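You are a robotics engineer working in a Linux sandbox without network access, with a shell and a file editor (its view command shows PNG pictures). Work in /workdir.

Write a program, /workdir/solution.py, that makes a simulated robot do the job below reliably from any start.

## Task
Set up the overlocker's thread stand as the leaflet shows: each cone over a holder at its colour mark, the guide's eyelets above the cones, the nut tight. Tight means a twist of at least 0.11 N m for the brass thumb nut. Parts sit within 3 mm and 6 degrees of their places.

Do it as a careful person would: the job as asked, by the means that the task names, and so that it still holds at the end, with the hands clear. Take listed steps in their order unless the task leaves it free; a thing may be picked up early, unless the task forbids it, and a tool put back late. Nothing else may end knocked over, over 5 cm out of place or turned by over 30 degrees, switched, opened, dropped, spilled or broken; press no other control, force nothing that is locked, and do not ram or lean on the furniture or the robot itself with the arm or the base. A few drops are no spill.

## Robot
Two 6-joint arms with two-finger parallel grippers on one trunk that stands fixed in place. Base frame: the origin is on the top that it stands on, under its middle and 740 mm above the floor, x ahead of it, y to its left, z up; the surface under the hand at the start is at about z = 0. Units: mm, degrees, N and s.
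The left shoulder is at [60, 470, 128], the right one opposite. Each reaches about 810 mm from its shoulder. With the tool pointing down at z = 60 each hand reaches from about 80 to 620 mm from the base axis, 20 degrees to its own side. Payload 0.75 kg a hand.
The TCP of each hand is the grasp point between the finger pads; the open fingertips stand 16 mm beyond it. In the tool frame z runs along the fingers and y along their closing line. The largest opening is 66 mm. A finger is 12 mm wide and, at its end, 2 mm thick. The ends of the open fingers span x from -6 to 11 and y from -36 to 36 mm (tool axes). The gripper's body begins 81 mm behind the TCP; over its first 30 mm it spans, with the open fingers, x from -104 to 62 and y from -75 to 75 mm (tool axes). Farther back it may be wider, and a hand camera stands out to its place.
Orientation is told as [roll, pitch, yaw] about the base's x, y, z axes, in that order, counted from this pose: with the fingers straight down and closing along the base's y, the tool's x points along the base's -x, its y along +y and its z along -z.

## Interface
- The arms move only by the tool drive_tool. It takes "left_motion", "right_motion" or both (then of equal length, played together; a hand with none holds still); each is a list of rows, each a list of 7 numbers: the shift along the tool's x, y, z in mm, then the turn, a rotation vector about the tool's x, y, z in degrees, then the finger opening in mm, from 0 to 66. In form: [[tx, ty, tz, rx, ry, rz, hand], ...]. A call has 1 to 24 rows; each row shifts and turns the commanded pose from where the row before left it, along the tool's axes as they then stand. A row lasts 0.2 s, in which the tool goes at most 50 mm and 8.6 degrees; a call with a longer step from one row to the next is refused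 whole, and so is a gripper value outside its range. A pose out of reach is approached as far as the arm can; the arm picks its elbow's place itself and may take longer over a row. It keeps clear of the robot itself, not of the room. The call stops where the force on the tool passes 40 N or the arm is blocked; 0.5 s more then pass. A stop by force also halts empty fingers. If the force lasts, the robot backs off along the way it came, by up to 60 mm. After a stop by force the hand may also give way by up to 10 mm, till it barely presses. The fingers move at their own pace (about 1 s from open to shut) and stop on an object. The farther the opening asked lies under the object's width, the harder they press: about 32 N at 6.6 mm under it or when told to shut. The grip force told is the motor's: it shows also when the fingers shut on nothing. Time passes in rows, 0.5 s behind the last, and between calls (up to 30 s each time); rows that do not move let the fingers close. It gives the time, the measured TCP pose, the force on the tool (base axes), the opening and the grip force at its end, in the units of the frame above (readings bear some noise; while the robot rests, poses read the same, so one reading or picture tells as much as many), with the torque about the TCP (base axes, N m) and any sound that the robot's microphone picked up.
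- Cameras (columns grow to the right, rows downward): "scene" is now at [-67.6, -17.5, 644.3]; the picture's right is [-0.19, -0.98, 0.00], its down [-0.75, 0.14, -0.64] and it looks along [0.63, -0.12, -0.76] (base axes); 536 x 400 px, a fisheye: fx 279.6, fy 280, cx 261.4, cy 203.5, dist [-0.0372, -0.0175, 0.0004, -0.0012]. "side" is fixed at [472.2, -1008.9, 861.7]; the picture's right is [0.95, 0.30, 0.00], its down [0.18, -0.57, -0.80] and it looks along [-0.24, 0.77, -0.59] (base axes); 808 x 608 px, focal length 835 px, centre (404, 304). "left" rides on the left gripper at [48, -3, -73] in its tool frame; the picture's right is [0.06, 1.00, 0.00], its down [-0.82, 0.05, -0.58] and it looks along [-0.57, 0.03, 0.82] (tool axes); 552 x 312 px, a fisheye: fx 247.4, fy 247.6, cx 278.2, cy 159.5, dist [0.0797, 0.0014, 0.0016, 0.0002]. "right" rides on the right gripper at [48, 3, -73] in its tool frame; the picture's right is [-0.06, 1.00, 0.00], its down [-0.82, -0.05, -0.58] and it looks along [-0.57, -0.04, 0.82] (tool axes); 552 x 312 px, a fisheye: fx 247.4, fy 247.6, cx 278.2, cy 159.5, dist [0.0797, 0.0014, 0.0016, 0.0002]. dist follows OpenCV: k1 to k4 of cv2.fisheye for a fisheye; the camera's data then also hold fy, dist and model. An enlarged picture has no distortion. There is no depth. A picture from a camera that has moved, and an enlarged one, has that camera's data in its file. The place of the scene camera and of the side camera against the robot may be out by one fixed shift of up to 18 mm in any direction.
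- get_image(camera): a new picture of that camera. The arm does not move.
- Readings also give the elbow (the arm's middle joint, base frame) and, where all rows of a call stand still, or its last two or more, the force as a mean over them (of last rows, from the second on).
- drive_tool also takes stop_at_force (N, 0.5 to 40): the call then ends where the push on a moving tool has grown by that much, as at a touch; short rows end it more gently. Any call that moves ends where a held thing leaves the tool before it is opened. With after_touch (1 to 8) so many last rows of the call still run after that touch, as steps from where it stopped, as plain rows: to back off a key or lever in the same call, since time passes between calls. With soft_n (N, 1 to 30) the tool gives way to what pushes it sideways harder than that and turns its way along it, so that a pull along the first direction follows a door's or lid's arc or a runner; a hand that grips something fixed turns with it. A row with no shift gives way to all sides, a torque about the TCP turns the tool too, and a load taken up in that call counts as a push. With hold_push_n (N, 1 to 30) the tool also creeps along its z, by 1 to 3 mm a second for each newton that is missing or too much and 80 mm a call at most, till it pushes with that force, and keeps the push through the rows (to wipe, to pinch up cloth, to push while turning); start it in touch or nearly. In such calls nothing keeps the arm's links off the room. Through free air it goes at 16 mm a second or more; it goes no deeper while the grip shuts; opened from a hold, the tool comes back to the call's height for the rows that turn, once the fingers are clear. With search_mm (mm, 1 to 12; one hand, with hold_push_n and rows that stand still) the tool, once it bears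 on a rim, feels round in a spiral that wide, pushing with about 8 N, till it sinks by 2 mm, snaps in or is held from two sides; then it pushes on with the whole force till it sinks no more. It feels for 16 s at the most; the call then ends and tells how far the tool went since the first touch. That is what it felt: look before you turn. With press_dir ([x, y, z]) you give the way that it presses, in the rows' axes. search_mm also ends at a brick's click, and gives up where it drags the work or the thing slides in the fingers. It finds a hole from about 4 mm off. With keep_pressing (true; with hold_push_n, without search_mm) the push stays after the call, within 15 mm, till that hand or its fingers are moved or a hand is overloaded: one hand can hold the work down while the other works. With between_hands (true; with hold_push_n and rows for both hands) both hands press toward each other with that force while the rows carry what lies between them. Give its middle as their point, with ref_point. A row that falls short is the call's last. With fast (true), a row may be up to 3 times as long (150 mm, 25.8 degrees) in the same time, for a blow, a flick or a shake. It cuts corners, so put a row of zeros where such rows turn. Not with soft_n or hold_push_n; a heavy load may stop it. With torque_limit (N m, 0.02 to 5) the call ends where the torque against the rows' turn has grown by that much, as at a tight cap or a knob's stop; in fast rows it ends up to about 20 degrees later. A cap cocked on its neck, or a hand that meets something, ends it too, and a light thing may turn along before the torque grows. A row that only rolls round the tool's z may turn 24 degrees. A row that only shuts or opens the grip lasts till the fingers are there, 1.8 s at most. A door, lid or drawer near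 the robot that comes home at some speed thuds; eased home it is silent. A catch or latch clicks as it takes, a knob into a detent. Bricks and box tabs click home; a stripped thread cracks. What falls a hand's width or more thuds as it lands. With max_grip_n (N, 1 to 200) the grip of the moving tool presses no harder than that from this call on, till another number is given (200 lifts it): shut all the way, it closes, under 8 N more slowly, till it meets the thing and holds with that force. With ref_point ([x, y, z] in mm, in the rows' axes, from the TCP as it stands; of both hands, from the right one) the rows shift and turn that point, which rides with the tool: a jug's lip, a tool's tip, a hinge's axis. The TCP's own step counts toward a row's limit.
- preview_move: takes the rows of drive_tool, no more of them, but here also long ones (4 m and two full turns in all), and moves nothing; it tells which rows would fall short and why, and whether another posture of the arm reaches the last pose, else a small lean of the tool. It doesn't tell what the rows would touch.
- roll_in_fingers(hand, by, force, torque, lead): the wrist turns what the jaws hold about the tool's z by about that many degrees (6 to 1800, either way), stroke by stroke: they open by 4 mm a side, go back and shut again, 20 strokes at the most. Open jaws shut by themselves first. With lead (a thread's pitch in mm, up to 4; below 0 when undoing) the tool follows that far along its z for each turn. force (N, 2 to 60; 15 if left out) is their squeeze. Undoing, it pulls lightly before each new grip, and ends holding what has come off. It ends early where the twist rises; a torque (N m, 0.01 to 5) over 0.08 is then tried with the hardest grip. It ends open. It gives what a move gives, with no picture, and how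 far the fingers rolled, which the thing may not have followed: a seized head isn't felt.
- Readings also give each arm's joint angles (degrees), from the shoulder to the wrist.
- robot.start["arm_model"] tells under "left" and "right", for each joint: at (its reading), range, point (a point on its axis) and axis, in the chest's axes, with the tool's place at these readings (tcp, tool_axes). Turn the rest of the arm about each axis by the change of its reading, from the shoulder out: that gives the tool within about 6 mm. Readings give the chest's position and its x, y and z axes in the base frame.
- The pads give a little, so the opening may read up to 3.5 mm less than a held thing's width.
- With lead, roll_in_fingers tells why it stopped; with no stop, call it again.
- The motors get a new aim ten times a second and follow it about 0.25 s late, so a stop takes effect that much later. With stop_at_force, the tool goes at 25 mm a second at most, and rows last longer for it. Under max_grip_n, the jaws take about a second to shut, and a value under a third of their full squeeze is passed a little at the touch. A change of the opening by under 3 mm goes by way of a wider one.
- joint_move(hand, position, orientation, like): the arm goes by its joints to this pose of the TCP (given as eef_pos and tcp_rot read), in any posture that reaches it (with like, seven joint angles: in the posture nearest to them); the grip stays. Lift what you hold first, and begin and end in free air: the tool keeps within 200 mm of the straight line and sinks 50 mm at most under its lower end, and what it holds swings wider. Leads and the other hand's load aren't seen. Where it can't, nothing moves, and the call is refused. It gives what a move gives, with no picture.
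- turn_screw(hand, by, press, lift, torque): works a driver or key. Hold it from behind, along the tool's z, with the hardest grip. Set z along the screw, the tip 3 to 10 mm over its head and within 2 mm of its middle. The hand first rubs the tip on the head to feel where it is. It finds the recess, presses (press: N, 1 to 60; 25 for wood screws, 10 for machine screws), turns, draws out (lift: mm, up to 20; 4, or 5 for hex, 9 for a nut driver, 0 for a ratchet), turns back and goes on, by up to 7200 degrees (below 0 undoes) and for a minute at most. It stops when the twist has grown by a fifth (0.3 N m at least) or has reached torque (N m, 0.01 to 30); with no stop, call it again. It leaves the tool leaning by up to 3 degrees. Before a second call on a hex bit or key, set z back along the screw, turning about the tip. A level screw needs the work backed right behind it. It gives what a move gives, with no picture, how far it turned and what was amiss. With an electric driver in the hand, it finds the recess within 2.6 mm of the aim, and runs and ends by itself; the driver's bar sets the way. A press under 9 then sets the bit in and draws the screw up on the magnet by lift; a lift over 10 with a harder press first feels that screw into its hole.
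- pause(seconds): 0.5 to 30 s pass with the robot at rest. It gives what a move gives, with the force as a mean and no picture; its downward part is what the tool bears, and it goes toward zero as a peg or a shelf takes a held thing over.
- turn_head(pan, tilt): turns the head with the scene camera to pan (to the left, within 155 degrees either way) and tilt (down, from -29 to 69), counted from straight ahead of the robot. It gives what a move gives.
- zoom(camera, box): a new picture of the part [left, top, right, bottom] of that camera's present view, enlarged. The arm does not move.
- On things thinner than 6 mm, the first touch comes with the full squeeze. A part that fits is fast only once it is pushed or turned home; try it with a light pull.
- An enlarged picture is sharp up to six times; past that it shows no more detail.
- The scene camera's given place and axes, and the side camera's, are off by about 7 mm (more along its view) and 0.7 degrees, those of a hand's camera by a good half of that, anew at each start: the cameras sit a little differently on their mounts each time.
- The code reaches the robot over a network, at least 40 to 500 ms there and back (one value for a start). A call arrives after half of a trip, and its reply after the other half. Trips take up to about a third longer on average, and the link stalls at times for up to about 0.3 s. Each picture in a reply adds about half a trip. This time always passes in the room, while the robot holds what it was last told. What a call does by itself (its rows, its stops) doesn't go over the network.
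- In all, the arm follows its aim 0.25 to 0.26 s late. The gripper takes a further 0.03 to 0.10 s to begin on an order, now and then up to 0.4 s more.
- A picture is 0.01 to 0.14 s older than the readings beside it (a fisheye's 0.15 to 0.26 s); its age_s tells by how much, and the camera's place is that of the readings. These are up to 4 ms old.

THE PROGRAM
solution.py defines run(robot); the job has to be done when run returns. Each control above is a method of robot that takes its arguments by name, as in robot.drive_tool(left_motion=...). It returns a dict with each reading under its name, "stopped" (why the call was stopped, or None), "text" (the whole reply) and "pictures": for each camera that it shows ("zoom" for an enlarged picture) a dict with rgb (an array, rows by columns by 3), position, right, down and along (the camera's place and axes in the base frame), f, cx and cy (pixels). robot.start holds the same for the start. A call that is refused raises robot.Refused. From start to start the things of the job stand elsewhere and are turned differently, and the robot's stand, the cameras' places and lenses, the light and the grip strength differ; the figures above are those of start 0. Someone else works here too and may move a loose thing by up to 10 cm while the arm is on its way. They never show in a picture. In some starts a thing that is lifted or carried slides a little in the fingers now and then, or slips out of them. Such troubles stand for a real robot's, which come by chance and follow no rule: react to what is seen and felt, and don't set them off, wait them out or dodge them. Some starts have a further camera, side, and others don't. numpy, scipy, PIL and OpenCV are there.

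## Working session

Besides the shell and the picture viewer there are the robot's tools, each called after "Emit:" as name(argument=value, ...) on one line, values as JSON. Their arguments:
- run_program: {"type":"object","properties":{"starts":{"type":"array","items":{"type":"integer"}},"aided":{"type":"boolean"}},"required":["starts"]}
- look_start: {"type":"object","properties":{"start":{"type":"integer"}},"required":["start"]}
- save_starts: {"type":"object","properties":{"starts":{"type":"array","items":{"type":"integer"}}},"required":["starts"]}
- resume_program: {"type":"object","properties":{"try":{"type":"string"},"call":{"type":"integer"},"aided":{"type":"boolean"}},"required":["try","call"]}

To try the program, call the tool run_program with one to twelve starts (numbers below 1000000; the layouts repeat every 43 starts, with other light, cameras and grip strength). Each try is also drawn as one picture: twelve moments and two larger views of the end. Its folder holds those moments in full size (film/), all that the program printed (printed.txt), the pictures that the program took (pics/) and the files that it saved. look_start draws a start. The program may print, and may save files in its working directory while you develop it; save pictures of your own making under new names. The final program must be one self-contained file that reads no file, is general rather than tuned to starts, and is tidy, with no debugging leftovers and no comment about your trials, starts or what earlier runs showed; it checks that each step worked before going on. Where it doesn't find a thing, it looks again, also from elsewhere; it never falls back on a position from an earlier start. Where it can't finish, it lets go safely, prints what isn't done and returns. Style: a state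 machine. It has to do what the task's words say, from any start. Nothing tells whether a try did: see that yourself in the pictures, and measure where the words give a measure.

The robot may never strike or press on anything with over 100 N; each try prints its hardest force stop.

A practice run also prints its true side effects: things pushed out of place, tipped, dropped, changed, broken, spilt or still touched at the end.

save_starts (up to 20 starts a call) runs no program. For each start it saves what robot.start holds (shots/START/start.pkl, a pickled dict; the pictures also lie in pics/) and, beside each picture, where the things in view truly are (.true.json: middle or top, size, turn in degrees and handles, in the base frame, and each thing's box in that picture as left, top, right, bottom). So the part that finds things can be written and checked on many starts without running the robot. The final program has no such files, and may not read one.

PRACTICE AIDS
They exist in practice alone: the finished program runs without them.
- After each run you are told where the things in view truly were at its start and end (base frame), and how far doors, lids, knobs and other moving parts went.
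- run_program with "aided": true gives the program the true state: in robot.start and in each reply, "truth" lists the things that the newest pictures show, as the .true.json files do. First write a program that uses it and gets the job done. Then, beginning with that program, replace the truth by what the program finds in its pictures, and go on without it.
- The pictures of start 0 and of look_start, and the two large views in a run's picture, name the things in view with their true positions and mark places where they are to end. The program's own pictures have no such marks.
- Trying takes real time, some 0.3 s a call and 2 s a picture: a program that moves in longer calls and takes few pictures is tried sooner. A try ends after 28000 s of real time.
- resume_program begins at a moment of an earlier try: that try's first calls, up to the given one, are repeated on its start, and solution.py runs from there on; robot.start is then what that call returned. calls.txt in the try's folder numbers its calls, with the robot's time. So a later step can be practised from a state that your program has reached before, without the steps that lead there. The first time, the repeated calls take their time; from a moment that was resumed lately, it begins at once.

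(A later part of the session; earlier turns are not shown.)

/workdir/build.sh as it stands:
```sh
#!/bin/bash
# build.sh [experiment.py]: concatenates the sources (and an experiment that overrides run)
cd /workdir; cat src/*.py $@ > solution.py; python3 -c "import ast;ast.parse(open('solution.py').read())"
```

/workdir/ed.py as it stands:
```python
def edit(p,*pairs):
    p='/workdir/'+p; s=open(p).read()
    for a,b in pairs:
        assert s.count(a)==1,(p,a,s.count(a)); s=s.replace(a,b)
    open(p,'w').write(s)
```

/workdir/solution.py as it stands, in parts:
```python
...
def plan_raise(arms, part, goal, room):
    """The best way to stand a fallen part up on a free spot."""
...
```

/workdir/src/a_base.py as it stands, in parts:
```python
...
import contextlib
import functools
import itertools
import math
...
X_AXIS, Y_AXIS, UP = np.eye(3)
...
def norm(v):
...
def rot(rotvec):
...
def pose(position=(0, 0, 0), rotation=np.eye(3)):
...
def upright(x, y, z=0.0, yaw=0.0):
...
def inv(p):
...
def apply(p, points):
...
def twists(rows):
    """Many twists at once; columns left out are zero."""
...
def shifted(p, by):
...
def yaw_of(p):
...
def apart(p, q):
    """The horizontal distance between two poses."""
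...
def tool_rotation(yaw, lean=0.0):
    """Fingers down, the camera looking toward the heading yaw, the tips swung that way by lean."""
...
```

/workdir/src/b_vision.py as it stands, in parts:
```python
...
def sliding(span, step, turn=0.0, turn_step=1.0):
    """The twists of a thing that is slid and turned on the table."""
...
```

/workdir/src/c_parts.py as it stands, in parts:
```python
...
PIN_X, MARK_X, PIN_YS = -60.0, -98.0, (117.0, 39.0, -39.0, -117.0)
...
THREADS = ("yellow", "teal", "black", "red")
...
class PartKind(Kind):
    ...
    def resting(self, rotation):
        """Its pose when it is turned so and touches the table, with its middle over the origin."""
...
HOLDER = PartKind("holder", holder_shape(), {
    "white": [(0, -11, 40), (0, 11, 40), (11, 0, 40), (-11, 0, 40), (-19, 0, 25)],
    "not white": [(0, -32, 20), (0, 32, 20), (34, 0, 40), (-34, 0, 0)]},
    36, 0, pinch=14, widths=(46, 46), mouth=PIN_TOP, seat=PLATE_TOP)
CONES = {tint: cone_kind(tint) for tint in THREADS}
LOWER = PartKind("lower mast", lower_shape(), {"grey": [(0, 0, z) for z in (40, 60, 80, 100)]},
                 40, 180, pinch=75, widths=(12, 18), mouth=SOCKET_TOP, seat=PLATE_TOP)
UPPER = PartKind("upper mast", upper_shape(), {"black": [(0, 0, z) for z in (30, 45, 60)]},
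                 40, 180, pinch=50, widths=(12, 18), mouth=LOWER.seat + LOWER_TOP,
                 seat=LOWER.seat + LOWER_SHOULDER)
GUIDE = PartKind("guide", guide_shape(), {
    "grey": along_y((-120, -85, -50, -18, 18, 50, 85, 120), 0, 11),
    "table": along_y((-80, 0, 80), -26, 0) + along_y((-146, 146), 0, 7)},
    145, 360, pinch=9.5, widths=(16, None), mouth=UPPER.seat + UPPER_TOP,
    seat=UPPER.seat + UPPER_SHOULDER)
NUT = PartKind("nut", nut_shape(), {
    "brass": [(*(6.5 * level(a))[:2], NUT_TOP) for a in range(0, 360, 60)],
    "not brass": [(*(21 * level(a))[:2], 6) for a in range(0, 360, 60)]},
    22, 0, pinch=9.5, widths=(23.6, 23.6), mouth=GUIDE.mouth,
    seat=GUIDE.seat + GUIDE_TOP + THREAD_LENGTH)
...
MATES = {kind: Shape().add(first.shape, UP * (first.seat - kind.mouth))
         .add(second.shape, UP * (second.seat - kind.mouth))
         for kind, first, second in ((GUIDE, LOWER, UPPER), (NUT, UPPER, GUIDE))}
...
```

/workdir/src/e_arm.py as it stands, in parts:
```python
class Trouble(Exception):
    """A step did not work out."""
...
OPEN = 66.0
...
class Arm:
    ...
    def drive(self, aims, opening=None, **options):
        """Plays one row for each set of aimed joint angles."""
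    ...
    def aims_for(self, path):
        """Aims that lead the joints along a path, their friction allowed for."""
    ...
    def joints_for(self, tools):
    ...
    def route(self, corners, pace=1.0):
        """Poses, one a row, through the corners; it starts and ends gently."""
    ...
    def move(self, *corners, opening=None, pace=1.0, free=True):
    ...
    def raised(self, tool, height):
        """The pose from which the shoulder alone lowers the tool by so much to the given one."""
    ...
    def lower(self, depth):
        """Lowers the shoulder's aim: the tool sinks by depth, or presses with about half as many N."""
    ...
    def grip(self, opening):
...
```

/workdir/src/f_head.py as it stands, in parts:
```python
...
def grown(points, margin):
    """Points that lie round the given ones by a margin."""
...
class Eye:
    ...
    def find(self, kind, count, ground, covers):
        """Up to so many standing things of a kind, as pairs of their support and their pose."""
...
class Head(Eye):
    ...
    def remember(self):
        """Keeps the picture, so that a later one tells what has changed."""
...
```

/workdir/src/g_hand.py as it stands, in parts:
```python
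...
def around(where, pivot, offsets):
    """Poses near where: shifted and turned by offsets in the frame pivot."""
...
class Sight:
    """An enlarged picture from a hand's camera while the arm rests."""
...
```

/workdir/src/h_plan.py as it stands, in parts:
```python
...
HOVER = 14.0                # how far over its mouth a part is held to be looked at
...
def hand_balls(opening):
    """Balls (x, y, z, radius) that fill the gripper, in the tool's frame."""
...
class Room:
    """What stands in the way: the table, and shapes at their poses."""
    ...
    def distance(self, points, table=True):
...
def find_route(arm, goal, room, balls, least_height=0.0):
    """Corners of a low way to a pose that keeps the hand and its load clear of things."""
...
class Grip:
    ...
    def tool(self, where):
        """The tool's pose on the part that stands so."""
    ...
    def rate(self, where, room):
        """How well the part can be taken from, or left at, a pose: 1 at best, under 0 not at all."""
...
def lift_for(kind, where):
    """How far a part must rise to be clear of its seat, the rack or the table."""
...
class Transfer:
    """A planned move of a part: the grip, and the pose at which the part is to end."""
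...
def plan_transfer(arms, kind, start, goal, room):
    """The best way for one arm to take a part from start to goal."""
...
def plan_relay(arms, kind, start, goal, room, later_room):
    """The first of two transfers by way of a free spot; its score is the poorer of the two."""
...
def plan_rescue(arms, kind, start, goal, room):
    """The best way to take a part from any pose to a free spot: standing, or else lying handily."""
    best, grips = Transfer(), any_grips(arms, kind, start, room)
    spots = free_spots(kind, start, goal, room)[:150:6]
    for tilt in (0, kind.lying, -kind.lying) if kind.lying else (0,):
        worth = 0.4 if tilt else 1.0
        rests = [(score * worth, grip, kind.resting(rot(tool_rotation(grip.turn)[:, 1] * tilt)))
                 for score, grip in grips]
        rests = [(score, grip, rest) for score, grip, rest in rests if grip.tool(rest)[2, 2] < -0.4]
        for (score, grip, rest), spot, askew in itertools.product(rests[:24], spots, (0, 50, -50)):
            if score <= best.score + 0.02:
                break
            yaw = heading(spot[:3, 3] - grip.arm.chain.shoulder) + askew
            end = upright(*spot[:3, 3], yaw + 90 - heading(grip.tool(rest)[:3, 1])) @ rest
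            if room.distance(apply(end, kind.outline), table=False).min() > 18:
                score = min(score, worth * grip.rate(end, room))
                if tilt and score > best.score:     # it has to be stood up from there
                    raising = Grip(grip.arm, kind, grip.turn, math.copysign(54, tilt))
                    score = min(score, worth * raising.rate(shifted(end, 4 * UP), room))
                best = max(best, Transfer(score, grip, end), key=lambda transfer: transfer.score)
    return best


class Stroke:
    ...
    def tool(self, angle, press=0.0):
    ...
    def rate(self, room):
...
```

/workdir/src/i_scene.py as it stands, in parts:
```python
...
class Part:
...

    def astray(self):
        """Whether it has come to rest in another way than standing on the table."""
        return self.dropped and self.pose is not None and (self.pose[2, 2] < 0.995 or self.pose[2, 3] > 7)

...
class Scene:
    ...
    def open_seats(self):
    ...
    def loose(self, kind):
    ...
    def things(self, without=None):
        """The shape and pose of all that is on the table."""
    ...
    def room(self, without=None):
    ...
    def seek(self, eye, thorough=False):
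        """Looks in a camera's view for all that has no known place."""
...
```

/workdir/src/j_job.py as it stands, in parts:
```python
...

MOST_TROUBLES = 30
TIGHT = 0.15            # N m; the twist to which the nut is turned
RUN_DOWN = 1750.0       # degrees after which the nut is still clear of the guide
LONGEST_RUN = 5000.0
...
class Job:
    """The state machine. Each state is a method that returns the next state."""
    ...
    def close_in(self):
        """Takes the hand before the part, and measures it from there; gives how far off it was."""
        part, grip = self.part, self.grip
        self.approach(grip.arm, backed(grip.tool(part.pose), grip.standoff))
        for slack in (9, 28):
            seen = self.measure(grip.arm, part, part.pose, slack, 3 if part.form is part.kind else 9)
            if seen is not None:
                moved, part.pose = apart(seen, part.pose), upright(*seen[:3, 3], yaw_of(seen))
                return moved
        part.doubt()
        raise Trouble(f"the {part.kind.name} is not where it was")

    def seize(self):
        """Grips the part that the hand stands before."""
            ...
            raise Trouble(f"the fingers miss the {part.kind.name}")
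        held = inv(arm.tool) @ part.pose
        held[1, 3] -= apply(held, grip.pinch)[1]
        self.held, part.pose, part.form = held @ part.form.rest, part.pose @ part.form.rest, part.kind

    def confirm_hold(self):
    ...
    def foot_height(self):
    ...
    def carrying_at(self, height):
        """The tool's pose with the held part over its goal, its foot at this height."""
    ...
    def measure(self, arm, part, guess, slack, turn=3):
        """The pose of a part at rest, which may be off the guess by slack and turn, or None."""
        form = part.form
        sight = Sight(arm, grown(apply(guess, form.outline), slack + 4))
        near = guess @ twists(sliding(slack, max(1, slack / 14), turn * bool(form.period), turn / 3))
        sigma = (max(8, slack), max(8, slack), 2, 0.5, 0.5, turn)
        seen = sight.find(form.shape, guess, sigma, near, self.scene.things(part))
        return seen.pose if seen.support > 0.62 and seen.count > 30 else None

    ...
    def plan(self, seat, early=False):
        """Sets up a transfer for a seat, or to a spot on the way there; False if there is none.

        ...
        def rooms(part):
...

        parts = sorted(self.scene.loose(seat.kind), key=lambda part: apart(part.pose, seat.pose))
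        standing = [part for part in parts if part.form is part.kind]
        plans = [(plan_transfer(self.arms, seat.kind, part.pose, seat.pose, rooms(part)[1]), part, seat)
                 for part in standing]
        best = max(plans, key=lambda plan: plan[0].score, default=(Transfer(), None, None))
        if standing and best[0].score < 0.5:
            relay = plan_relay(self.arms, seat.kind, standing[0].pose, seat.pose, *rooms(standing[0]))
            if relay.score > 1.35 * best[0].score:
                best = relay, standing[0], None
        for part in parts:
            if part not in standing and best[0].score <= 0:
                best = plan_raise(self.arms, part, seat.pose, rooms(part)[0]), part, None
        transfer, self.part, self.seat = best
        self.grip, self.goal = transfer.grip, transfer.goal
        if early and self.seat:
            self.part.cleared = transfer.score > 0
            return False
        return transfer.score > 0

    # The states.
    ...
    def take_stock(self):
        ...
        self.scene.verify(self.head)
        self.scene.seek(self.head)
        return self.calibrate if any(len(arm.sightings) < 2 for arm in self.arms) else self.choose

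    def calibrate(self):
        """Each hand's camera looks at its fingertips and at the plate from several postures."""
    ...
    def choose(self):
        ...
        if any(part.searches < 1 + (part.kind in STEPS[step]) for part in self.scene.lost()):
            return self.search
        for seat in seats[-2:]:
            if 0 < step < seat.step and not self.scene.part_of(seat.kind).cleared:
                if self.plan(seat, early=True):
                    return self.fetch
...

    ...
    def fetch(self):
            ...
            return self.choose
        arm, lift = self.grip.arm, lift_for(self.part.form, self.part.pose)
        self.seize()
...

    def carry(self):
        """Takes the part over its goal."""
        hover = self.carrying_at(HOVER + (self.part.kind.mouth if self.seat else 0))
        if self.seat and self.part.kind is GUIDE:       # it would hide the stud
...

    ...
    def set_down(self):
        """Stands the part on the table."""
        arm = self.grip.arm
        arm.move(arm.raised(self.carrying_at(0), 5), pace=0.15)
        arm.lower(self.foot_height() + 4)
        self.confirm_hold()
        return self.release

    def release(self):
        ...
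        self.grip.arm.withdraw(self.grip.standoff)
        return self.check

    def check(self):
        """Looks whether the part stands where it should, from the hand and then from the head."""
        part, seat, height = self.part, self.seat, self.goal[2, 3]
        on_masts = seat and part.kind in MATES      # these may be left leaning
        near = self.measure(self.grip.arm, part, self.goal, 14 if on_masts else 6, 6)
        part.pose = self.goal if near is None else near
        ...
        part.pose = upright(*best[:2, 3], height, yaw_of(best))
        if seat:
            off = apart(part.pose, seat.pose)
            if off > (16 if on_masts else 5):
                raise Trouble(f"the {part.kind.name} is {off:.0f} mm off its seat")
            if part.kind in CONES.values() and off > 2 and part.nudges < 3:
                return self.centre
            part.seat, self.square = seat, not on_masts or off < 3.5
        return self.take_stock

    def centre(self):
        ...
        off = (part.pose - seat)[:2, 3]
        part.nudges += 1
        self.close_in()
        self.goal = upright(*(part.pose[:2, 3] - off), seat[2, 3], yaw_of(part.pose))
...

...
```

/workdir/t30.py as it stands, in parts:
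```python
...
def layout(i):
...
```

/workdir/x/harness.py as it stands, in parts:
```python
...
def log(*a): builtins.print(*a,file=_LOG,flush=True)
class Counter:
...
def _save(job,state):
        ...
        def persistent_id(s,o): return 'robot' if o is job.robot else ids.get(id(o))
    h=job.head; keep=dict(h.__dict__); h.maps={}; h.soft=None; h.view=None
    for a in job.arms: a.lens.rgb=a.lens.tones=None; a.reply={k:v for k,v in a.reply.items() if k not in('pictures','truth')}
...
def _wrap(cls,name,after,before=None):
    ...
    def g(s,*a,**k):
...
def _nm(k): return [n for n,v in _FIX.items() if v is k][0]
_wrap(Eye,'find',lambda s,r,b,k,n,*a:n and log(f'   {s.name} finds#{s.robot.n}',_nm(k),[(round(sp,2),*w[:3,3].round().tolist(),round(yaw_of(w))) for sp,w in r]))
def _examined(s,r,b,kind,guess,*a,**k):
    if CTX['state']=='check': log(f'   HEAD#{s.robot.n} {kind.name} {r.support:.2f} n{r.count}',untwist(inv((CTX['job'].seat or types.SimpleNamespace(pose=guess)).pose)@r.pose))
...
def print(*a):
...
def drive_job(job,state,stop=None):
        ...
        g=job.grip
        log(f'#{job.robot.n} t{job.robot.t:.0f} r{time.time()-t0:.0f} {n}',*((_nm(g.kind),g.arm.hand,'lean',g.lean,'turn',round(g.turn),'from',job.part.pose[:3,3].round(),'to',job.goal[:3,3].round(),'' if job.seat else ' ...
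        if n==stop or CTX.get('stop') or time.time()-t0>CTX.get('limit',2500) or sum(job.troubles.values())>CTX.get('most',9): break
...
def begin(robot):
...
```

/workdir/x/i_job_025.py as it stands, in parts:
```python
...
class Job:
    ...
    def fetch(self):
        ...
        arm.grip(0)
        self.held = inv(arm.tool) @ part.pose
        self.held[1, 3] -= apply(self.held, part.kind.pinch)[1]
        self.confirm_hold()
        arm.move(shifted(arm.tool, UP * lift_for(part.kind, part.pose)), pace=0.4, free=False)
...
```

```bash
cd /workdir && python3 - <<'EOF'
from ed import edit
edit('src/a_base.py',("import functools\n",""))
edit('src/j_job.py',
('''            seen = self.measure(grip.arm, part, part.pose, slack, 3 if part.form is part.kind else 9)
            if seen is not None:
                moved, part.pose = apart(seen, part.pose), upright(*seen[:3, 3], yaw_of(seen))
                return moved
''','''            seen = self.measure(grip.arm, part, part.pose, slack)
            if seen is not None:
                moved = norm(grip.tool(seen)[:3, 3] - grip.tool(part.pose)[:3, 3])
                part.place(seen)
                return moved
'''),
('''        held = inv(arm.tool) @ part.pose
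        held[1, 3] -= apply(held, grip.pinch)[1]
        self.held, part.pose, part.form = held @ part.form.rest, part.pose @ part.form.rest, part.kind
''','''        self.held = inv(arm.tool) @ part.pose
        self.held[1, 3] -= apply(self.held, grip.pinch)[1]
'''),
('''        form = part.form
        sight = Sight(arm, grown(apply(guess, form.outline), slack + 4))
        near = guess @ twists(sliding(slack, max(1, slack / 14), turn * bool(form.period), turn / 3))
        sigma = (max(8, slack), max(8, slack), 2, 0.5, 0.5, turn)
        seen = sight.find(form.shape, guess, sigma, near, self.scene.things(part))
''','''        kind, step, shift = part.kind, max(1, slack / 14), max(8, slack)
        sight = Sight(arm, grown(apply(guess, kind.outline), slack + 4))
        if part.astray():
            near = around(guess, pose(apply(guess, kind.height / 2 * UP)), sliding(slack, step, 9, 3))
            sigma = (shift, shift, shift, 8, 8, 8)
        else:
            near = guess @ twists(sliding(slack, step, turn * bool(kind.period), turn / 3))
            sigma = (shift, shift, 2, 0.5, 0.5, turn)
        seen = sight.find(kind.shape, guess, sigma, near, self.scene.things(part))
'''),
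('''        parts = sorted(self.scene.loose(seat.kind), key=lambda part: apart(part.pose, seat.pose))
        standing = [part for part in parts if part.form is part.kind]
        plans = [(plan_transfer(self.arms, seat.kind, part.pose, seat.pose, rooms(part)[1]), part, seat)
                 for part in standing]
        best = max(plans, key=lambda plan: plan[0].score, default=(Transfer(), None, None))
        if standing and best[0].score < 0.5:
            relay = plan_relay(self.arms, seat.kind, standing[0].pose, seat.pose, *rooms(standing[0]))
            if relay.score > 1.35 * best[0].score:
                best = relay, standing[0], None
        for part in parts:
            if part not in standing and best[0].score <= 0:
                best = plan_raise(self.arms, part, seat.pose, rooms(part)[0]), part, None
        transfer, self.part, self.seat = best
        self.grip, self.goal = transfer.grip, transfer.goal
        if early and self.seat:
            self.part.cleared = transfer.score > 0
            return False
        return transfer.score > 0
''','''        parts = sorted((part for part in self.scene.loose(seat.kind) if not part.astray()),
                       key=lambda part: apart(part.pose, seat.pose))
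        plans = [(plan_transfer(self.arms, seat.kind, part.pose, seat.pose, rooms(part)[1]), part)
                 for part in parts]
        best, part = max(plans, key=lambda plan: plan[0].score, default=(Transfer(), None))
        if best.score < 0.5 and parts and parts[0].moves < MOST_MOVES:
            relay = plan_relay(self.arms, seat.kind, parts[0].pose, seat.pose, *rooms(parts[0]))
            if relay.score > 1.35 * best.score:
                return self.adopt(relay, parts[0])
        if early and part:
            part.cleared = best.score > 0
            return False
        return self.adopt(best, part, seat) or any(self.rescue(part) for part in parts)

    def rescue(self, part):
        """Sets up a transfer to a free spot for a part in a bad place; False if there is none."""
        seat = next(seat for seat in self.scene.open_seats() if seat.kind is part.kind)
        return part.moves < MOST_MOVES and self.adopt(
            plan_rescue(self.arms, part.kind, part.pose, seat.pose, self.scene.room(part)), part)

    def adopt(self, transfer, part, seat=None):
        self.part, self.seat, self.grip, self.goal = part, seat, transfer.grip, transfer.goal
        return transfer.score > 0
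'''),
('''MOST_TROUBLES = 30
''','''MOST_TROUBLES = 30
MOST_MOVES = 8          # of one part
'''),
('''        self.scene.seek(self.head)
        return self.calibrate''','''        self.scene.seek(self.head)
        if not any(part.pose is None or part.dropped for part in self.scene.parts):
            self.head.remember()
        return self.calibrate'''),
('''            return self.search
        for seat in seats[-2:]:''','''            return self.search
        if any(self.rescue(part) for part in self.scene.parts if part.astray()):
            return self.fetch
        for seat in seats[-2:]:'''),
("lift_for(self.part.form, self.part.pose)","lift_for(self.part.kind, self.part.pose)"),
("(self.part.kind.mouth if self.seat else 0))","(self.part.kind.mouth if self.seat else self.goal[2, 3]))"),
('''        """Stands the part on the table."""
        arm = self.grip.arm
        arm.move(arm.raised(self.carrying_at(0), 5), pace=0.15)
        arm.lower(self.foot_height() + 4)
''','''        """Sets the part on the table."""
        arm, height = self.grip.arm, self.goal[2, 3]
        arm.move(arm.raised(self.carrying_at(height), 5), pace=0.15)
        arm.lower(self.foot_height() - height + 4)
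'''),
('''        return self.check

    def check(self):
        """Looks whether the part stands where it should, from the hand and then from the head."""
        part, seat, height = self.part, self.seat, self.goal[2, 3]
        on_masts = seat and part.kind in MATES      # these may be left leaning
''','''        return self.check if self.seat else self.survey

    def check(self):
        """Looks whether the part is in its seat, from the hand and then from the head."""
        part, seat, height = self.part, self.seat, self.goal[2, 3]
        on_masts = part.kind in MATES       # these may be left leaning
'''),
('''        if seat:
            off = apart(part.pose, seat.pose)
            if off > (16 if on_masts else 5):
                raise Trouble(f"the {part.kind.name} is {off:.0f} mm off its seat")
            if part.kind in CONES.values() and off > 2 and part.nudges < 3:
                return self.centre
            part.seat, self.square = seat, not on_masts or off < 3.5
        return self.take_stock
''','''        off = apart(part.pose, seat.pose)
        if off > (16 if on_masts else 5):
            raise Trouble(f"the {part.kind.name} is {off:.0f} mm off its seat")
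        if part.kind in CONES.values() and off > 2 and self.attempts < 6:
            return self.centre
        part.seat, part.dropped, self.square = seat, False, not on_masts or off < 3.5
        return self.take_stock
'''),
("        part.nudges += 1\n","        self.attempts += 2\n"),
)
edit('src/i_scene.py',
('''    def astray(self):''','''    def place(self, seen):
        self.pose = seen
        if not self.astray():
            self.pose = upright(*seen[:3, 3], yaw_of(seen))

    def astray(self):'''),
)
EOF
grep -n "form\|nudges\|plan_raise" src/*.py; ./build.sh && python3 lint.py; awk 'length>105' src/*.py; cat dev.py | head -60; cat runs/030_start6/printed.txt | tail -20; ls runs/030_start6/ck
```

```text
src/a_base.py:15:from scipy.spatial.transform import Rotation
src/b_vision.py:211:    def __init__(self, where, support=0.0, count=0, information=None):
src/b_vision.py:212:        self.pose, self.support, self.count, self.information = where, support, count, information
src/b_vision.py:291:            information = slope.T @ (slope * weight[:, None]) + prior
src/b_vision.py:293:            where = where @ twist(-np.linalg.solve(information, pull))
src/b_vision.py:296:    return Fit(where, float(support), int(close.sum()), information)
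src/e_arm.py:54:        def whitener(information, floor):
src/e_arm.py:55:            spread = 0.5 * np.linalg.inv(information) + np.diag(np.square(floor))
src/e_arm.py:59:        fingers = [(inv(f.pose), whitener(f.information, 0.3 * floor)) for f in self.finger_fits]
src/e_arm.py:61:        stands = [(q, seen, stand, whitener(information, least))
src/e_arm.py:62:                  for (q, seen, stand, information), least in zip(self.sightings, floors)]
src/f_head.py:128:        for form in kind.fallen:
src/f_head.py:129:            for guess in self.proposals(form, ground, 2):
src/f_head.py:130:                seen = self.examine(form, guess, covers)
src/f_head.py:132:                    best = Fit(seen.pose @ form.rest, seen.support)
src/g_hand.py:69:        self.arm.sightings.append((self.q, inv(best.pose), stand, best.information))
unknown attrs set()
            self.maps[tint] = (share * self.news if tint.startswith("new ") else share).astype(np.float32)
        if max(radii) > 620 + 3.5 * lean or sign < 0 and not (lean and (kind.period or min(radii) < 230)):
        return self.dropped and self.pose is not None and (self.pose[2, 2] < 0.995 or self.pose[2, 3] > 7)
import glob,pickle,json,sys
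for _f in sorted(glob.glob('/workdir/src/*.py')):
    exec(compile(open(_f).read(),_f,'exec'))
from mont import mont
np.set_printoptions(precision=2,suppress=True,linewidth=170)
def draw(view,items,covers=(),scale=1):
    im=cv2.resize(view.rgb[...,::-1].astype(np.uint8),None,fx=scale,fy=scale,interpolation=cv2.INTER_CUBIC)
    for k,(sh,w) in enumerate(items):
        rows,_=visible_edges(sh,w,covers,1.5)
        if not len(rows): continue
        px=view.project(apply(w,rows[:,:3]))
        for p in px[view.contains(px,0)]:
            p=(p+.5)*scale-.5
            cv2.circle(im,(int(p[0]*16),int(p[1]*16)),10,[(0,255,0),(255,0,255),(255,255,0)][k%3],-1,cv2.LINE_AA,4)
    return im
def loadpic(path):
    p=json.load(open(path+'.json')); p['rgb']=cv2.imread(path+'.png')[...,::-1]; return p
def mkview(d):
    v=View.__new__(View); v.__dict__.update(d); return v
def gam(im,g=.7): return np.clip(255*(np.asarray(im)/255.)**g,0,255).astype(np.uint8)
#103 fetch: the holder is not where it was
#377 carry: stopped in row 10 (right hand): the held thing left the tool; the commanded pose is now the measured one
#394 choose: no red cone is within reach
#405 choose: no red cone is within reach
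#416 choose: no red cone is within reach
#427 choose: no red cone is within reach
#438 choose: no red cone is within reach
#541 choose: no red cone is within reach
#551 choose: no red cone is within reach
#561 choose: no red cone is within reach
#561 end t884 calls 561 seated 7 troubles {'fetch': 1, 'carry': 1, 'choose': 8}
103.pkl
112.pkl
125.pkl
143.pkl
151.pkl
163.pkl
184.pkl
192.pkl
202.pkl
216.pkl
223.pkl
234.pkl
257.pkl
263.pkl
284.pkl
291.pkl
301.pkl
320.pkl
327.pkl
337.pkl
360.pkl
367.pkl
377.pkl
394.pkl
405.pkl
416.pkl
427.pkl
438.pkl
449.pkl
533.pkl
541.pkl
551.pkl
561.pkl
57.pkl
69.pkl
90.pkl
98.pkl
```

```bash
cd /workdir && python3 - <<'EOF'
from ed import edit
edit('src/f_head.py',('''            self.maps[tint] = (share * self.news if tint.startswith("new ") else share).astype(np.float32)''',
'''            self.maps[tint] = np.float32(share * self.news if tint.startswith("new ") else share)'''))
edit('src/h_plan.py',('''        if max(radii) > 620 + 3.5 * lean or sign < 0 and not (lean and (kind.period or min(radii) < 230)):
            continue
''','''        backward = lean and (kind.period or min(radii) < 230)
        if max(radii) > 620 + 3.5 * lean or sign < 0 and not backward:
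            continue
'''))
edit('src/i_scene.py',('''        return self.dropped and self.pose is not None and (self.pose[2, 2] < 0.995 or self.pose[2, 3] > 7)
''','''        known = self.pose is not None
        return known and self.dropped and (self.pose[2, 2] < 0.995 or self.pose[2, 3] > 7)
'''))
EOF
cat > t50.py <<'EOF'
# Monte Carlo: can a lying part be rescued?
from t30 import *
import random
def showr(t):
    return '-' if not t.grip else f"{t.grip.arm.hand[0]} lean{t.grip.lean} turn{t.grip.turn} pin{t.grip.pinch.round()} sc{t.score:.2f} goal{t.goal[:3,3].round()} up{t.goal[2,2]:.2f}"
if __name__=='__main__':
    arms,W,fixed,parts=layout(6)
    k=CONES['red']; p=[q for q in parts if q[0] is k][0]; print(p[1][:3,3],W[:3,3])
    room=Room(fixed+[(q[0].shape,q[1]) for q in parts if q is not p and q[0] is not HOLDER and q[0] not in CONES.values()])
    for yaw in (-89,0,89,180):
        where=upright(184,-367,0,yaw)@k.resting(rot(Y_AXIS*k.lying))
        for it in range(4):
            t0=time.time(); t=plan_rescue(arms,k,where,W,room); print(yaw,showr(t),f'{time.time()-t0:.1f}s',flush=True)
            if not t.grip or t.goal[2,2]>.99: break
            where=t.goal
EOF
python3 t50.py; grep -n "red" runs/030_start6/log.txt | tail -8
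```

```text
[ 202. -297.    0.] [255. -50.   0.]
-89 r lean-108 turn180 pin[ 0.  0. 30.] sc0.29 goal[ 520. -298.   30.] up-0.09 2.3s
-89 r lean-54 turn180 pin[ 0.  0. 57.] sc0.73 goal[ 220. -350.    0.] up1.00 1.1s
0 r lean54 turn0 pin[ 0.  0. 57.] sc0.67 goal[ 95. 175.   0.] up1.00 2.5s
89 r lean-63 turn195 pin[ 0.  0. 84.] sc0.66 goal[ 170. -325.    0.] up1.00 0.7s
180 r lean-99 turn180 pin[ 0.  0. 30.] sc0.29 goal[ 543. -326.   30.] up-0.09 3.0s
180 r lean-54 turn180 pin[ 0.  0. 57.] sc0.73 goal[ 170. -300.    0.] up1.00 1.3s
361:   scene finds#541 cred_lying0 [(0.99, 181.0, -372.0, 0.0, -89)]
363:PRINT choose: no red cone is within reach
367:   scene finds#550 cred []
368:   scene finds#551 cred_lying0 [(0.99, 181.0, -372.0, 0.0, -89)]
370:PRINT choose: no red cone is within reach
374:   scene finds#560 cred []
375:   scene finds#561 cred_lying0 [(0.99, 181.0, -372.0, 0.0, -89)]
377:PRINT choose: no red cone is within reach
```

```bash
cd /workdir && cat > t51.py <<'EOF'
from t50 import *
rng=np.random.default_rng(int(sys.argv[1])); T0=time.time(); res=collections.Counter()
while time.time()-T0<float(sys.argv[2]):
    i=rng.integers(30); arms,W,fixed,parts=layout(i)
    seats=[(HOLDER,y) for y in PIN_YS[::-1]]+[(CONES[c],y) for c,y in zip(THREADS,PIN_YS)]+[(k,None) for k in(LOWER,UPPER,GUIDE,NUT)]
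    n=rng.integers(len(seats)); p=None
    for j,(k,y) in enumerate(seats):
        S=W@pose((0,0,k.seat) if y is None else (PIN_X,y,k.seat)); c=[q for q in parts if q[0] is k and len(q)==2]
        if not c: break
        q=min(c,key=lambda q:apart(q[1],S))
        if j==n: p=q; break
        q[1]=S; q.append(1)
    if p is None: continue
    room=Room(fixed+[(q[0].shape,q[1]) for q in parts if q is not p])
    for _ in range(50):
        s=rng.random(); c=(1-s)*p[1][:2,3]+s*S[:2,3]+rng.normal(0,50,2)
        R=rot(Y_AXIS*(k.lying or 0))@rot(UP*90*rng.integers(2)*(k.period==180))
        if k is HOLDER and rng.random()<.3: R=rot(Y_AXIS*180)
        where=upright(*c,0,rng.uniform(-180,180))@k.resting(R)
        if room.distance(apply(where,k.points),table=False).min()>0: break
    else: continue
    gap=room.distance(apply(where,k.points),table=False).min(); out=[]; w0=where; t0=time.time()
    for it in range(3):
        t=plan_rescue(arms,k,where,S,room); out.append(showr(t))
        if not t.grip or t.goal[2,2]>.99: break
        where=t.goal
    ok=bool(t.grip and t.goal[2,2]>.99); res[k.name.split()[-1],ok]+=1
    if not ok or t.score<.3: print(i,k.name,c.round(),'axis',w0[:3,2].round(1),f'gap{gap:.0f}',out,f'{time.time()-t0:.0f}s',flush=True)
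print(sorted(res.items()))
EOF
(OMP_NUM_THREADS=1 python3 t51.py 1 300 > /tmp/a.txt & OMP_NUM_THREADS=1 python3 t51.py 2 300 > /tmp/b.txt; wait); cat /tmp/a.txt /tmp/b.txt | cut -c1-260
```

```text
26 nut [377.  85.] axis [-0.6 -0.8  0. ] gap47 ['l lean90 turn0 pin[0. 0. 7.] sc0.20 goal[ 70. 231.  11.] up0.00', 'l lean90 turn0 pin[0. 0. 7.] sc0.20 goal[ 70. 256.  11.] up0.00', 'l lean45 turn0 pin[0. 0. 7.] sc0.23 goal[345. -75.   0.] up1.00'] 4s
8 upper mast [353. 158.] axis [-1.   0.2  0. ] gap20 ['l lean-36 turn90 pin[-0.  1. 50.] sc0.25 goal[120. 100.  -0.] up1.00'] 0s
15 lower mast [454. 186.] axis [0.9 0.5 0. ] gap8 ['l lean-63 turn90 pin[-0.  0. 75.] sc0.30 goal[245. 225.   0.] up1.00'] 0s
6 upper mast [291.  17.] axis [0. 1. 0.] gap2 ['-'] 0s
20 nut [384.  32.] axis [0.4 0.9 0. ] gap46 ['l lean-36 turn180 pin[0. 0. 7.] sc0.21 goal[120. 150.   0.] up1.00'] 1s
23 nut [537.  30.] axis [-0.4 -0.9  0. ] gap12 ['l lean108 turn15 pin[0. 0. 7.] sc0.07 goal[289. 200.  11.] up0.00', 'l lean90 turn15 pin[0. 0. 7.] sc0.20 goal[316. 229.  11.] up0.00', 'l lean45 turn15 pin[0. 0. 7.] sc0.23 goal[ 170. -175.    0.] up1.00'] 6s
11 nut [478. 119.] axis [-0.9  0.5  0. ] gap51 ['l lean-72 turn180 pin[0. 0. 7.] sc0.20 goal[ 121. -156.   11.] up0.00', 'r lean45 turn0 pin[0. 0. 7.] sc0.23 goal[445.   0.   0.] up1.00'] 3s
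25 nut [373.  83.] axis [ 0.2 -1.   0. ] gap36 ['r lean-36 turn180 pin[0. 0. 7.] sc0.23 goal[ 120. -125.    0.] up1.00'] 0s
6 guide [289. -87.] axis [0. 0. 1.] gap2 ['-'] 2s
15 nut [401.  63.] axis [-0.  1.  0.] gap15 ['l lean54 turn15 pin[0. 0. 7.] sc0.09 goal[445.  25.   0.] up1.00'] 0s
0 nut [402. 140.] axis [-0.7  0.7  0. ] gap16 ['l lean-45 turn195 pin[0. 0. 7.] sc0.17 goal[145. 150.   0.] up1.00'] 0s
23 nut [465.  16.] axis [-0.9 -0.4  0. ] gap77 ['l lean-90 turn195 pin[0. 0. 7.] sc0.16 goal[474.  96.  11.] up0.00', 'l lean-72 turn195 pin[0. 0. 7.] sc0.20 goal[ 171. -156.   11.] up0.00', 'r lean45 turn15 pin[0. 0. 7.] sc0.23 goal[445. -25.   0.] up1.00'] 4
[(('cone', True), 23), (('guide', False), 1), (('guide', True), 4), (('holder', True), 32), (('mast', False), 1), (('mast', True), 13), (('nut', True), 8)]
29 nut [411.  -0.] axis [-1.  -0.2  0. ] gap28 ['l lean-108 turn195 pin[0. 0. 7.] sc0.10 goal[167.  95.  11.] up0.00', 'l lean45 turn15 pin[0. 0. 7.] sc0.23 goal[170.  50.   0.] up1.00'] 2s
18 nut [439.  61.] axis [ 0.8 -0.6  0. ] gap53 ['l lean90 turn0 pin[0. 0. 7.] sc0.20 goal[144. 131.  11.] up0.00', 'l lean45 turn0 pin[0. 0. 7.] sc0.27 goal[  70. -200.    0.] up1.00'] 2s
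14 nut [606. 184.] axis [0.8 0.6 0. ] gap46 ['l lean90 turn345 pin[0. 0. 7.] sc0.15 goal[173.  80.  11.] up0.00', 'l lean45 turn345 pin[0. 0. 7.] sc0.23 goal[ 170. -175.    0.] up1.00'] 4s
7 nut [521. 113.] axis [0.1 1.  0. ] gap134 ['l lean45 turn0 pin[0. 0. 7.] sc0.23 goal[445.  75.   0.] up1.00'] 1s
16 upper mast [426. 202.] axis [0.6 0.8 0. ] gap3 ['l lean-54 turn180 pin[-4.  0. 50.] sc0.24 goal[195. 125.  -0.] up1.00'] 0s
1 nut [438. 200.] axis [-0.6 -0.8  0. ] gap24 ['l lean-90 turn180 pin[0. 0. 7.] sc0.20 goal[500. 121.  11.] up0.00', 'l lean-90 turn180 pin[0. 0. 7.] sc0.20 goal[171. -81.  11.] up0.00', 'r lean90 turn0 pin[0. 0. 7.] sc0.20 goal[ 143. -181.   11.] up0.00'] 5s
3 nut [260. -33.] axis [ 0.9 -0.4  0. ] gap25 ['r lean72 turn0 pin[0. 0. 7.] sc0.20 goal[ 291. -155.   11.] up0.00', 'r lean81 turn0 pin[0. 0. 7.] sc0.20 goal[ 216. -304.   11.] up0.00', 'r lean45 turn0 pin[0. 0. 7.] sc0.23 goal[295. 100.   0.] up1.00'] 4s
15 nut [388.  42.] axis [0.3 1.  0. ] gap1 ['l lean54 turn15 pin[0. 0. 7.] sc0.09 goal[445.  25.   0.] up1.00'] 0s
[(('cone', True), 23), (('guide', True), 8), (('holder', True), 35), (('mast', True), 17), (('nut', False), 1), (('nut', True), 6)]
```

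```bash
cd /workdir && python3 - <<'EOF'
from ed import edit
edit('src/h_plan.py',('''        worth = 0.4 if tilt else 1.0
        rests = [(score * worth, grip, kind.resting(rot(tool_rotation(grip.turn)[:, 1] * tilt)))
                 for score, grip in grips]
''','''        rests = [(score, grip, kind.resting(rot(tool_rotation(grip.turn)[:, 1] * tilt)))
                 for score, grip in grips]
'''),
('''                score = min(score, worth * grip.rate(end, room))
''','''                score = min(score, grip.rate(end, room))
'''),
('''                    score = min(score, worth * raising.rate(shifted(end, 4 * UP), room))
                best = max(best, Transfer(score, grip, end), key=lambda transfer: transfer.score)
''','''                    score = min(score, raising.rate(shifted(end, 4 * UP), room))
                best = max(best, Transfer(score, grip, end), key=lambda transfer: transfer.score)
        if best.score > 0.12:
            break
'''))
edit('x/harness.py',("def _examined(","""_wrap(Eye,'find_fallen',lambda s,r,b,k,*a:log(f'   {s.name} fallen#{s.robot.n}',_nm(k),f'{r.support:.2f}',*(() if r.pose is None else (r.pose[:3,3].round(),'axis',r.pose[:3,2]))))
def _examined("""),
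("h.maps={}; h.soft=None; h.view=None","h.maps={}; h.soft=None; h.view=None; h.news=1.0; h.memory={k:v.astype(np.float16) for k,v in h.memory.items()}"),
("'' if job.seat else 'RELAY')","'' if job.seat else f'RELAY axis {job.part.pose[:3,2]} -> {job.goal[:3,2]} pinch {g.pinch}')"))
EOF
cat > x/drop.py <<'EOF'


# ---- development: let go of some parts on purpose, at random places, to exercise the recovery
_carry=Job.carry
def carry(s):
    if 'rng' not in s.__dict__:
        s.rng=np.random.default_rng(int(abs(s.scene.stand[0,3]*1000+s.scene.stand[1,3]*77))%100000)
        s.drops={id(p) and i for i,p in enumerate(s.scene.parts) if s.rng.random()<SHARE[p.kind.name.split()[-1]]}
    i=s.scene.parts.index(s.part)
    if i in s.drops and s.seat:
        s.drops.remove(i); arm=s.grip.arm; share=s.rng.uniform(0,1)
        b=s.carrying_at(s.part.kind.mouth+HOVER); a=arm.tool
        corners=[a]+find_route(arm,b,s.scene.room(s.part),np.r_[hand_balls(arm.opening),np.c_[apply(s.held,s.part.kind.outline),np.ones(len(s.part.kind.outline))]])
        tools=arm.route(corners); n=max(2,int(share*len(tools)))
        aims=arm.aims_for(arm.joints_for(tools[:n+2]))
        if len(aims)>4: arm.drive(aims[:-4])
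        log('DROP',s.part.kind.name,f'share {share:.2f}',(arm.tool@s.held)[:3,3].round())
        with contextlib.suppress(Stopped): arm.drive(aims[-4:],min(OPEN,arm.opening+12))
        arm.grip(OPEN); arm.grip(0); s.confirm_hold()
    return _carry(s)
Job.carry=carry
SHARE={'holder':.25,'cone':.3,'mast':.5,'guide':.5,'nut':.5}
def run(robot):
    CTX.update(views=True,most=14,limit=3000)
    drive_job(*begin(robot))
EOF
./build.sh x/harness.py x/drop.py
```

```text
(no output)
```

Emit:
run_program(starts=[3,19,20,25])

```text
start 3: the program ran to its end; ended at 661 s after 378 calls; force stops 0; side effects: ts cone teal is still touched; picture: runs/031_start3/film.png
truly, at the start (base frame, mm): white cone holder middle [121.0, 232.0, 20.0], turned -30.0 degrees; white cone holder middle [157.0, 352.0, 20.0], turned 176.0 degrees; white cone holder middle [201.0, 169.0, 20.0], turned -170.0 degrees; white cone holder middle [206.0, 281.0, 20.0], turned -157.0 degrees; yellow thread cone middle [259.0, -465.0, 55.0], turned 140.0 degrees; teal thread cone middle [12.0, -240.0, 55.0], turned 50.0 degrees; black thread cone middle [100.0, -329.0, 55.0], turned -101.0 degrees; red thread cone middle [230.0, -327.0, 55.0], turned -64.0 degrees; silver lower mast middle [290.0, 285.0, 59.0], turned -90.0 degrees; black upper mast middle [290.0, 215.0, 53.0], turned -90.0 degrees; grey thread guide middle [285.0, -96.0, 7.0], turned -87.0 degrees; brass thumb nut middle [264.0, 118.0, 6.0], turned 81.0 degrees; leaflet middle [486.0, -110.0, 133.0], turned -93.0 degrees
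truly, at the end (base frame, mm): white cone holder middle [145.0, -168.0, 36.0], turned -39.0 degrees; white cone holder middle [144.0, 67.0, 36.0], turned -104.0 degrees; white cone holder middle [145.0, -88.0, 36.0], turned 170.0 degrees; white cone holder middle [145.0, -12.0, 36.0], turned 170.0 degrees; yellow thread cone middle [144.0, 67.0, 71.0], turned -140.0 degrees; teal thread cone middle [-67.0, -203.0, 53.0], turned 118.0 degrees; black thread cone middle [100.0, -329.0, 55.0], turned -101.0 degrees; red thread cone middle [230.0, -327.0, 55.0], turned -64.0 degrees; silver lower mast middle [290.0, 285.0, 59.0], turned -90.0 degrees; black upper mast middle [290.0, 215.0, 53.0], turned -90.0 degrees; grey thread guide middle [285.0, -96.0, 7.0], turned -87.0 degrees; brass thumb nut middle [350.0, 48.0, 6.0], turned -16.0 degrees
#66 fetch: the holder is not where it was
#315 carry: the teal cone is not in the fingers
#342 carry: the right arm has no free way to [367. 169. 106.]
#345 carry: the right arm has no free way to [ 70. 218. 106.]
#348 carry: the right arm has no free way to [ 70. 218. 106.]
#351 carry: the right arm has no free way to [ 70. 218. 106.]
#354 carry: the right arm has no free way to [ 70. 218. 106.]
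#357 carry: the right arm has no free way to [ 70. 218. 106.]
#360 carry: the right arm has no free way to [ 70. 218. 106.]
#363 carry: the right arm has no free way to [ 70. 218. 106.]
#366 carry: the right arm has no free way to [ 70. 218. 106.]
#369 carry: the right arm has no free way to [ 70. 218. 106.]
#372 carry: the right arm has no free way to [ 70. 218. 106.]
#375 carry: the right arm has no free way to [ 70. 218. 106.]
#378 carry: the right arm has no free way to [ 70. 218. 106.]
#378 end t661 calls 378 seated 5 troubles {'fetch': 1, 'carry': 14}

start 19: the program ran to its end; ended at 2251 s after 1346 calls; force stops 2, the hardest at 40 N; side effects: none; picture: runs/031_start19/film.png
truly, at the start (base frame, mm): white cone holder middle [218.0, 300.0, 20.0], turned -69.0 degrees; white cone holder middle [229.0, 455.0, 20.0], turned -157.0 degrees; white cone holder middle [354.0, 365.0, 20.0], turned 91.0 degrees; white cone holder middle [355.0, 456.0, 20.0], turned -144.0 degrees; yellow thread cone middle [305.0, -352.0, 55.0], turned -141.0 degrees; teal thread cone middle [155.0, -111.0, 55.0], turned 179.0 degrees; black thread cone middle [163.0, -330.0, 55.0], turned -123.0 degrees; red thread cone middle [304.0, -237.0, 55.0], turned -123.0 degrees; silver lower mast middle [440.0, 385.0, 59.0], turned -90.0 degrees; black upper mast middle [440.0, 315.0, 53.0], turned -90.0 degrees; grey thread guide middle [426.0, -16.0, 7.0], turned -94.0 degrees; brass thumb nut middle [292.0, 320.0, 6.0], turned -152.0 degrees
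truly, at the end (base frame, mm): white cone holder middle [294.0, 167.0, 36.0], turned 50.0 degrees; white cone holder middle [295.0, 89.0, 36.0], turned 101.0 degrees; white cone holder middle [295.0, 10.0, 36.0], turned 122.0 degrees; yellow thread cone middle [294.0, 168.0, 71.0], turned 20.0 degrees; teal thread cone middle [294.0, 89.0, 71.0], turned -163.0 degrees; black thread cone middle [295.0, 11.0, 71.0], turned -115.0 degrees; red thread cone middle [293.0, -67.0, 71.0], turned -110.0 degrees; silver lower mast middle [357.0, 119.0, 22.0], turned -108.0 degrees; black upper mast middle [440.0, 315.0, 53.0], turned -90.0 degrees; grey thread guide middle [423.0, -16.0, 7.0], turned -94.0 degrees; brass thumb nut middle [292.0, 320.0, 6.0], turned -152.0 degrees
#101 carry: the holder is not in the fingers
#163 carry: the holder is not in the fingers
#227 carry: the holder is not in the fingers
#344 carry: the yellow cone is not in the fingers
#419 insert: stopped in row 4 (right hand): the force on the tool passed its limit at 40 N (the readings are from after the stop); the commanded pose is now the measured one
#620 carry: the lower mast is not in the fingers
#633 check: the lower mast is not where it was put
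#702 fetch: the lower mast is not where it was
#758 choose: no lower mast is within reach
#841 fetch: the lower mast is not where it was
#990 fetch: stopped in row 1 (left hand): the force on the tool passed its limit at 40 N (the readings are from after the stop); the commanded pose is now the measured one
#1005 fetch: the lower mast is not where it was
#1090 fetch: the lower mast is not where it was
#1346 end t2211 calls 1346 seated 8 troubles {'carry': 5, 'insert': 1, 'check': 1, 'fetch': 5, 'choose': 1}

start 20: the program ran to its end; ended at 1491 s after 804 calls; force stops 0; side effects: none; picture: runs/031_start20/film.png
truly, at the start (base frame, mm): white cone holder middle [124.0, 235.0, 20.0], turned -12.0 degrees; white cone holder middle [131.0, 310.0, 20.0], turned -2.0 degrees; white cone holder middle [290.0, 305.0, 20.0], turned 105.0 degrees; white cone holder middle [214.0, 291.0, 20.0], turned -71.0 degrees; yellow thread cone middle [371.0, -356.0, 55.0], turned -77.0 degrees; teal thread cone middle [30.0, -130.0, 55.0], turned -73.0 degrees; black thread cone middle [60.0, -251.0, 55.0], turned -107.0 degrees; red thread cone middle [239.0, -281.0, 55.0], turned 24.0 degrees; silver lower mast middle [390.0, 285.0, 59.0], turned -90.0 degrees; black upper mast middle [390.0, 215.0, 53.0], turned -90.0 degrees; grey thread guide middle [392.0, -94.0, 7.0], turned -92.0 degrees; brass thumb nut middle [383.0, 84.0, 6.0], turned 74.0 degrees; leaflet middle [586.0, 11.0, 133.0], turned -97.0 degrees
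truly, at the end (base frame, mm): white cone holder middle [245.0, -168.0, 36.0], turned 7.0 degrees; white cone holder middle [245.0, 67.0, 36.0], turned 1.0 degrees; white cone holder middle [245.0, -11.0, 36.0], turned 87.0 degrees; white cone holder middle [244.0, -89.0, 36.0], turned -62.0 degrees; yellow thread cone middle [244.0, 65.0, 71.0], turned -27.0 degrees; teal thread cone middle [245.0, -11.0, 71.0], turned -84.0 degrees; black thread cone middle [243.0, -90.0, 71.0], turned -129.0 degrees; red thread cone middle [243.0, -168.0, 71.0], turned 34.0 degrees; silver lower mast middle [305.0, -50.0, 71.0], turned -90.0 degrees; black upper mast middle [305.0, -50.0, 155.0], turned -86.0 degrees; grey thread guide middle [276.0, -49.0, 183.0], turned -91.0 degrees; brass thumb nut middle [305.0, -50.0, 196.0], turned -13.0 degrees
#103 carry: the holder is not in the fingers
#449 carry: the upper mast is not in the fingers
#462 check: the upper mast is not where it was put
#511 carry: the left arm falls short
#751 tighten: the fingers miss the nut
#804 The thread stand is set up.
#804 end t1491 calls 804 seated 12 troubles {'carry': 3, 'check': 1, 'tighten': 1}

start 25: the program ran to its end; ended at 2231 s after 1239 calls; force stops 0; side effects: none; picture: runs/031_start25/film.png
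truly, at the start (base frame, mm): white cone holder middle [134.0, 184.0, 20.0], turned 1.0 degrees; white cone holder middle [131.0, 306.0, 20.0], turned 72.0 degrees; white cone holder middle [302.0, 313.0, 20.0], turned -20.0 degrees; white cone holder middle [227.0, 466.0, 20.0], turned 42.0 degrees; yellow thread cone middle [394.0, -294.0, 55.0], turned 97.0 degrees; teal thread cone middle [139.0, -206.0, 55.0], turned -147.0 degrees; black thread cone middle [5.0, -264.0, 55.0], turned -175.0 degrees; red thread cone middle [248.0, -227.0, 55.0], turned 175.0 degrees; silver lower mast middle [390.0, 385.0, 59.0], turned -90.0 degrees; black upper mast middle [390.0, 315.0, 53.0], turned -90.0 degrees; grey thread guide middle [406.0, -4.0, 7.0], turned -89.0 degrees; brass thumb nut middle [404.0, 239.0, 6.0], turned -87.0 degrees
truly, at the end (base frame, mm): white cone holder middle [244.0, -67.0, 36.0], turned 84.0 degrees; white cone holder middle [245.0, 89.0, 36.0], turned 74.0 degrees; white cone holder middle [244.0, 11.0, 36.0], turned -20.0 degrees; white cone holder middle [245.0, 167.0, 36.0], turned -29.0 degrees; yellow thread cone middle [244.0, 168.0, 71.0], turned -148.0 degrees; teal thread cone middle [243.0, 89.0, 71.0], turned -147.0 degrees; black thread cone middle [243.0, 10.0, 71.0], turned 150.0 degrees; red thread cone middle [245.0, -66.0, 71.0], turned -169.0 degrees; silver lower mast middle [277.0, 35.0, 89.0], turned -61.0 degrees; black upper mast middle [390.0, 315.0, 53.0], turned -90.0 degrees; grey thread guide middle [406.0, -4.0, 7.0], turned -89.0 degrees; brass thumb nut middle [410.0, 242.0, 6.0], turned -88.0 degrees; leaflet middle [602.0, 55.0, 133.0], turned -94.0 degrees
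#68 carry: the holder is not in the fingers
#81 check: the holder is not where it was put
#192 carry: the holder is not in the fingers
#320 carry: the yellow cone is not in the fingers
#334 check: the yellow cone is not where it was put
#573 carry: the lower mast is not in the fingers
#586 check: the lower mast is not where it was put
#650 choose: no lower mast is within reach
#751 fetch: the lower mast is not where it was
#840 fetch: the lower mast is not where it was
#951 choose: no lower mast is within reach
#1239 end t2213 calls 1239 seated 8 troubles {'carry': 4, 'check': 3, 'choose': 2, 'fetch': 2}
```

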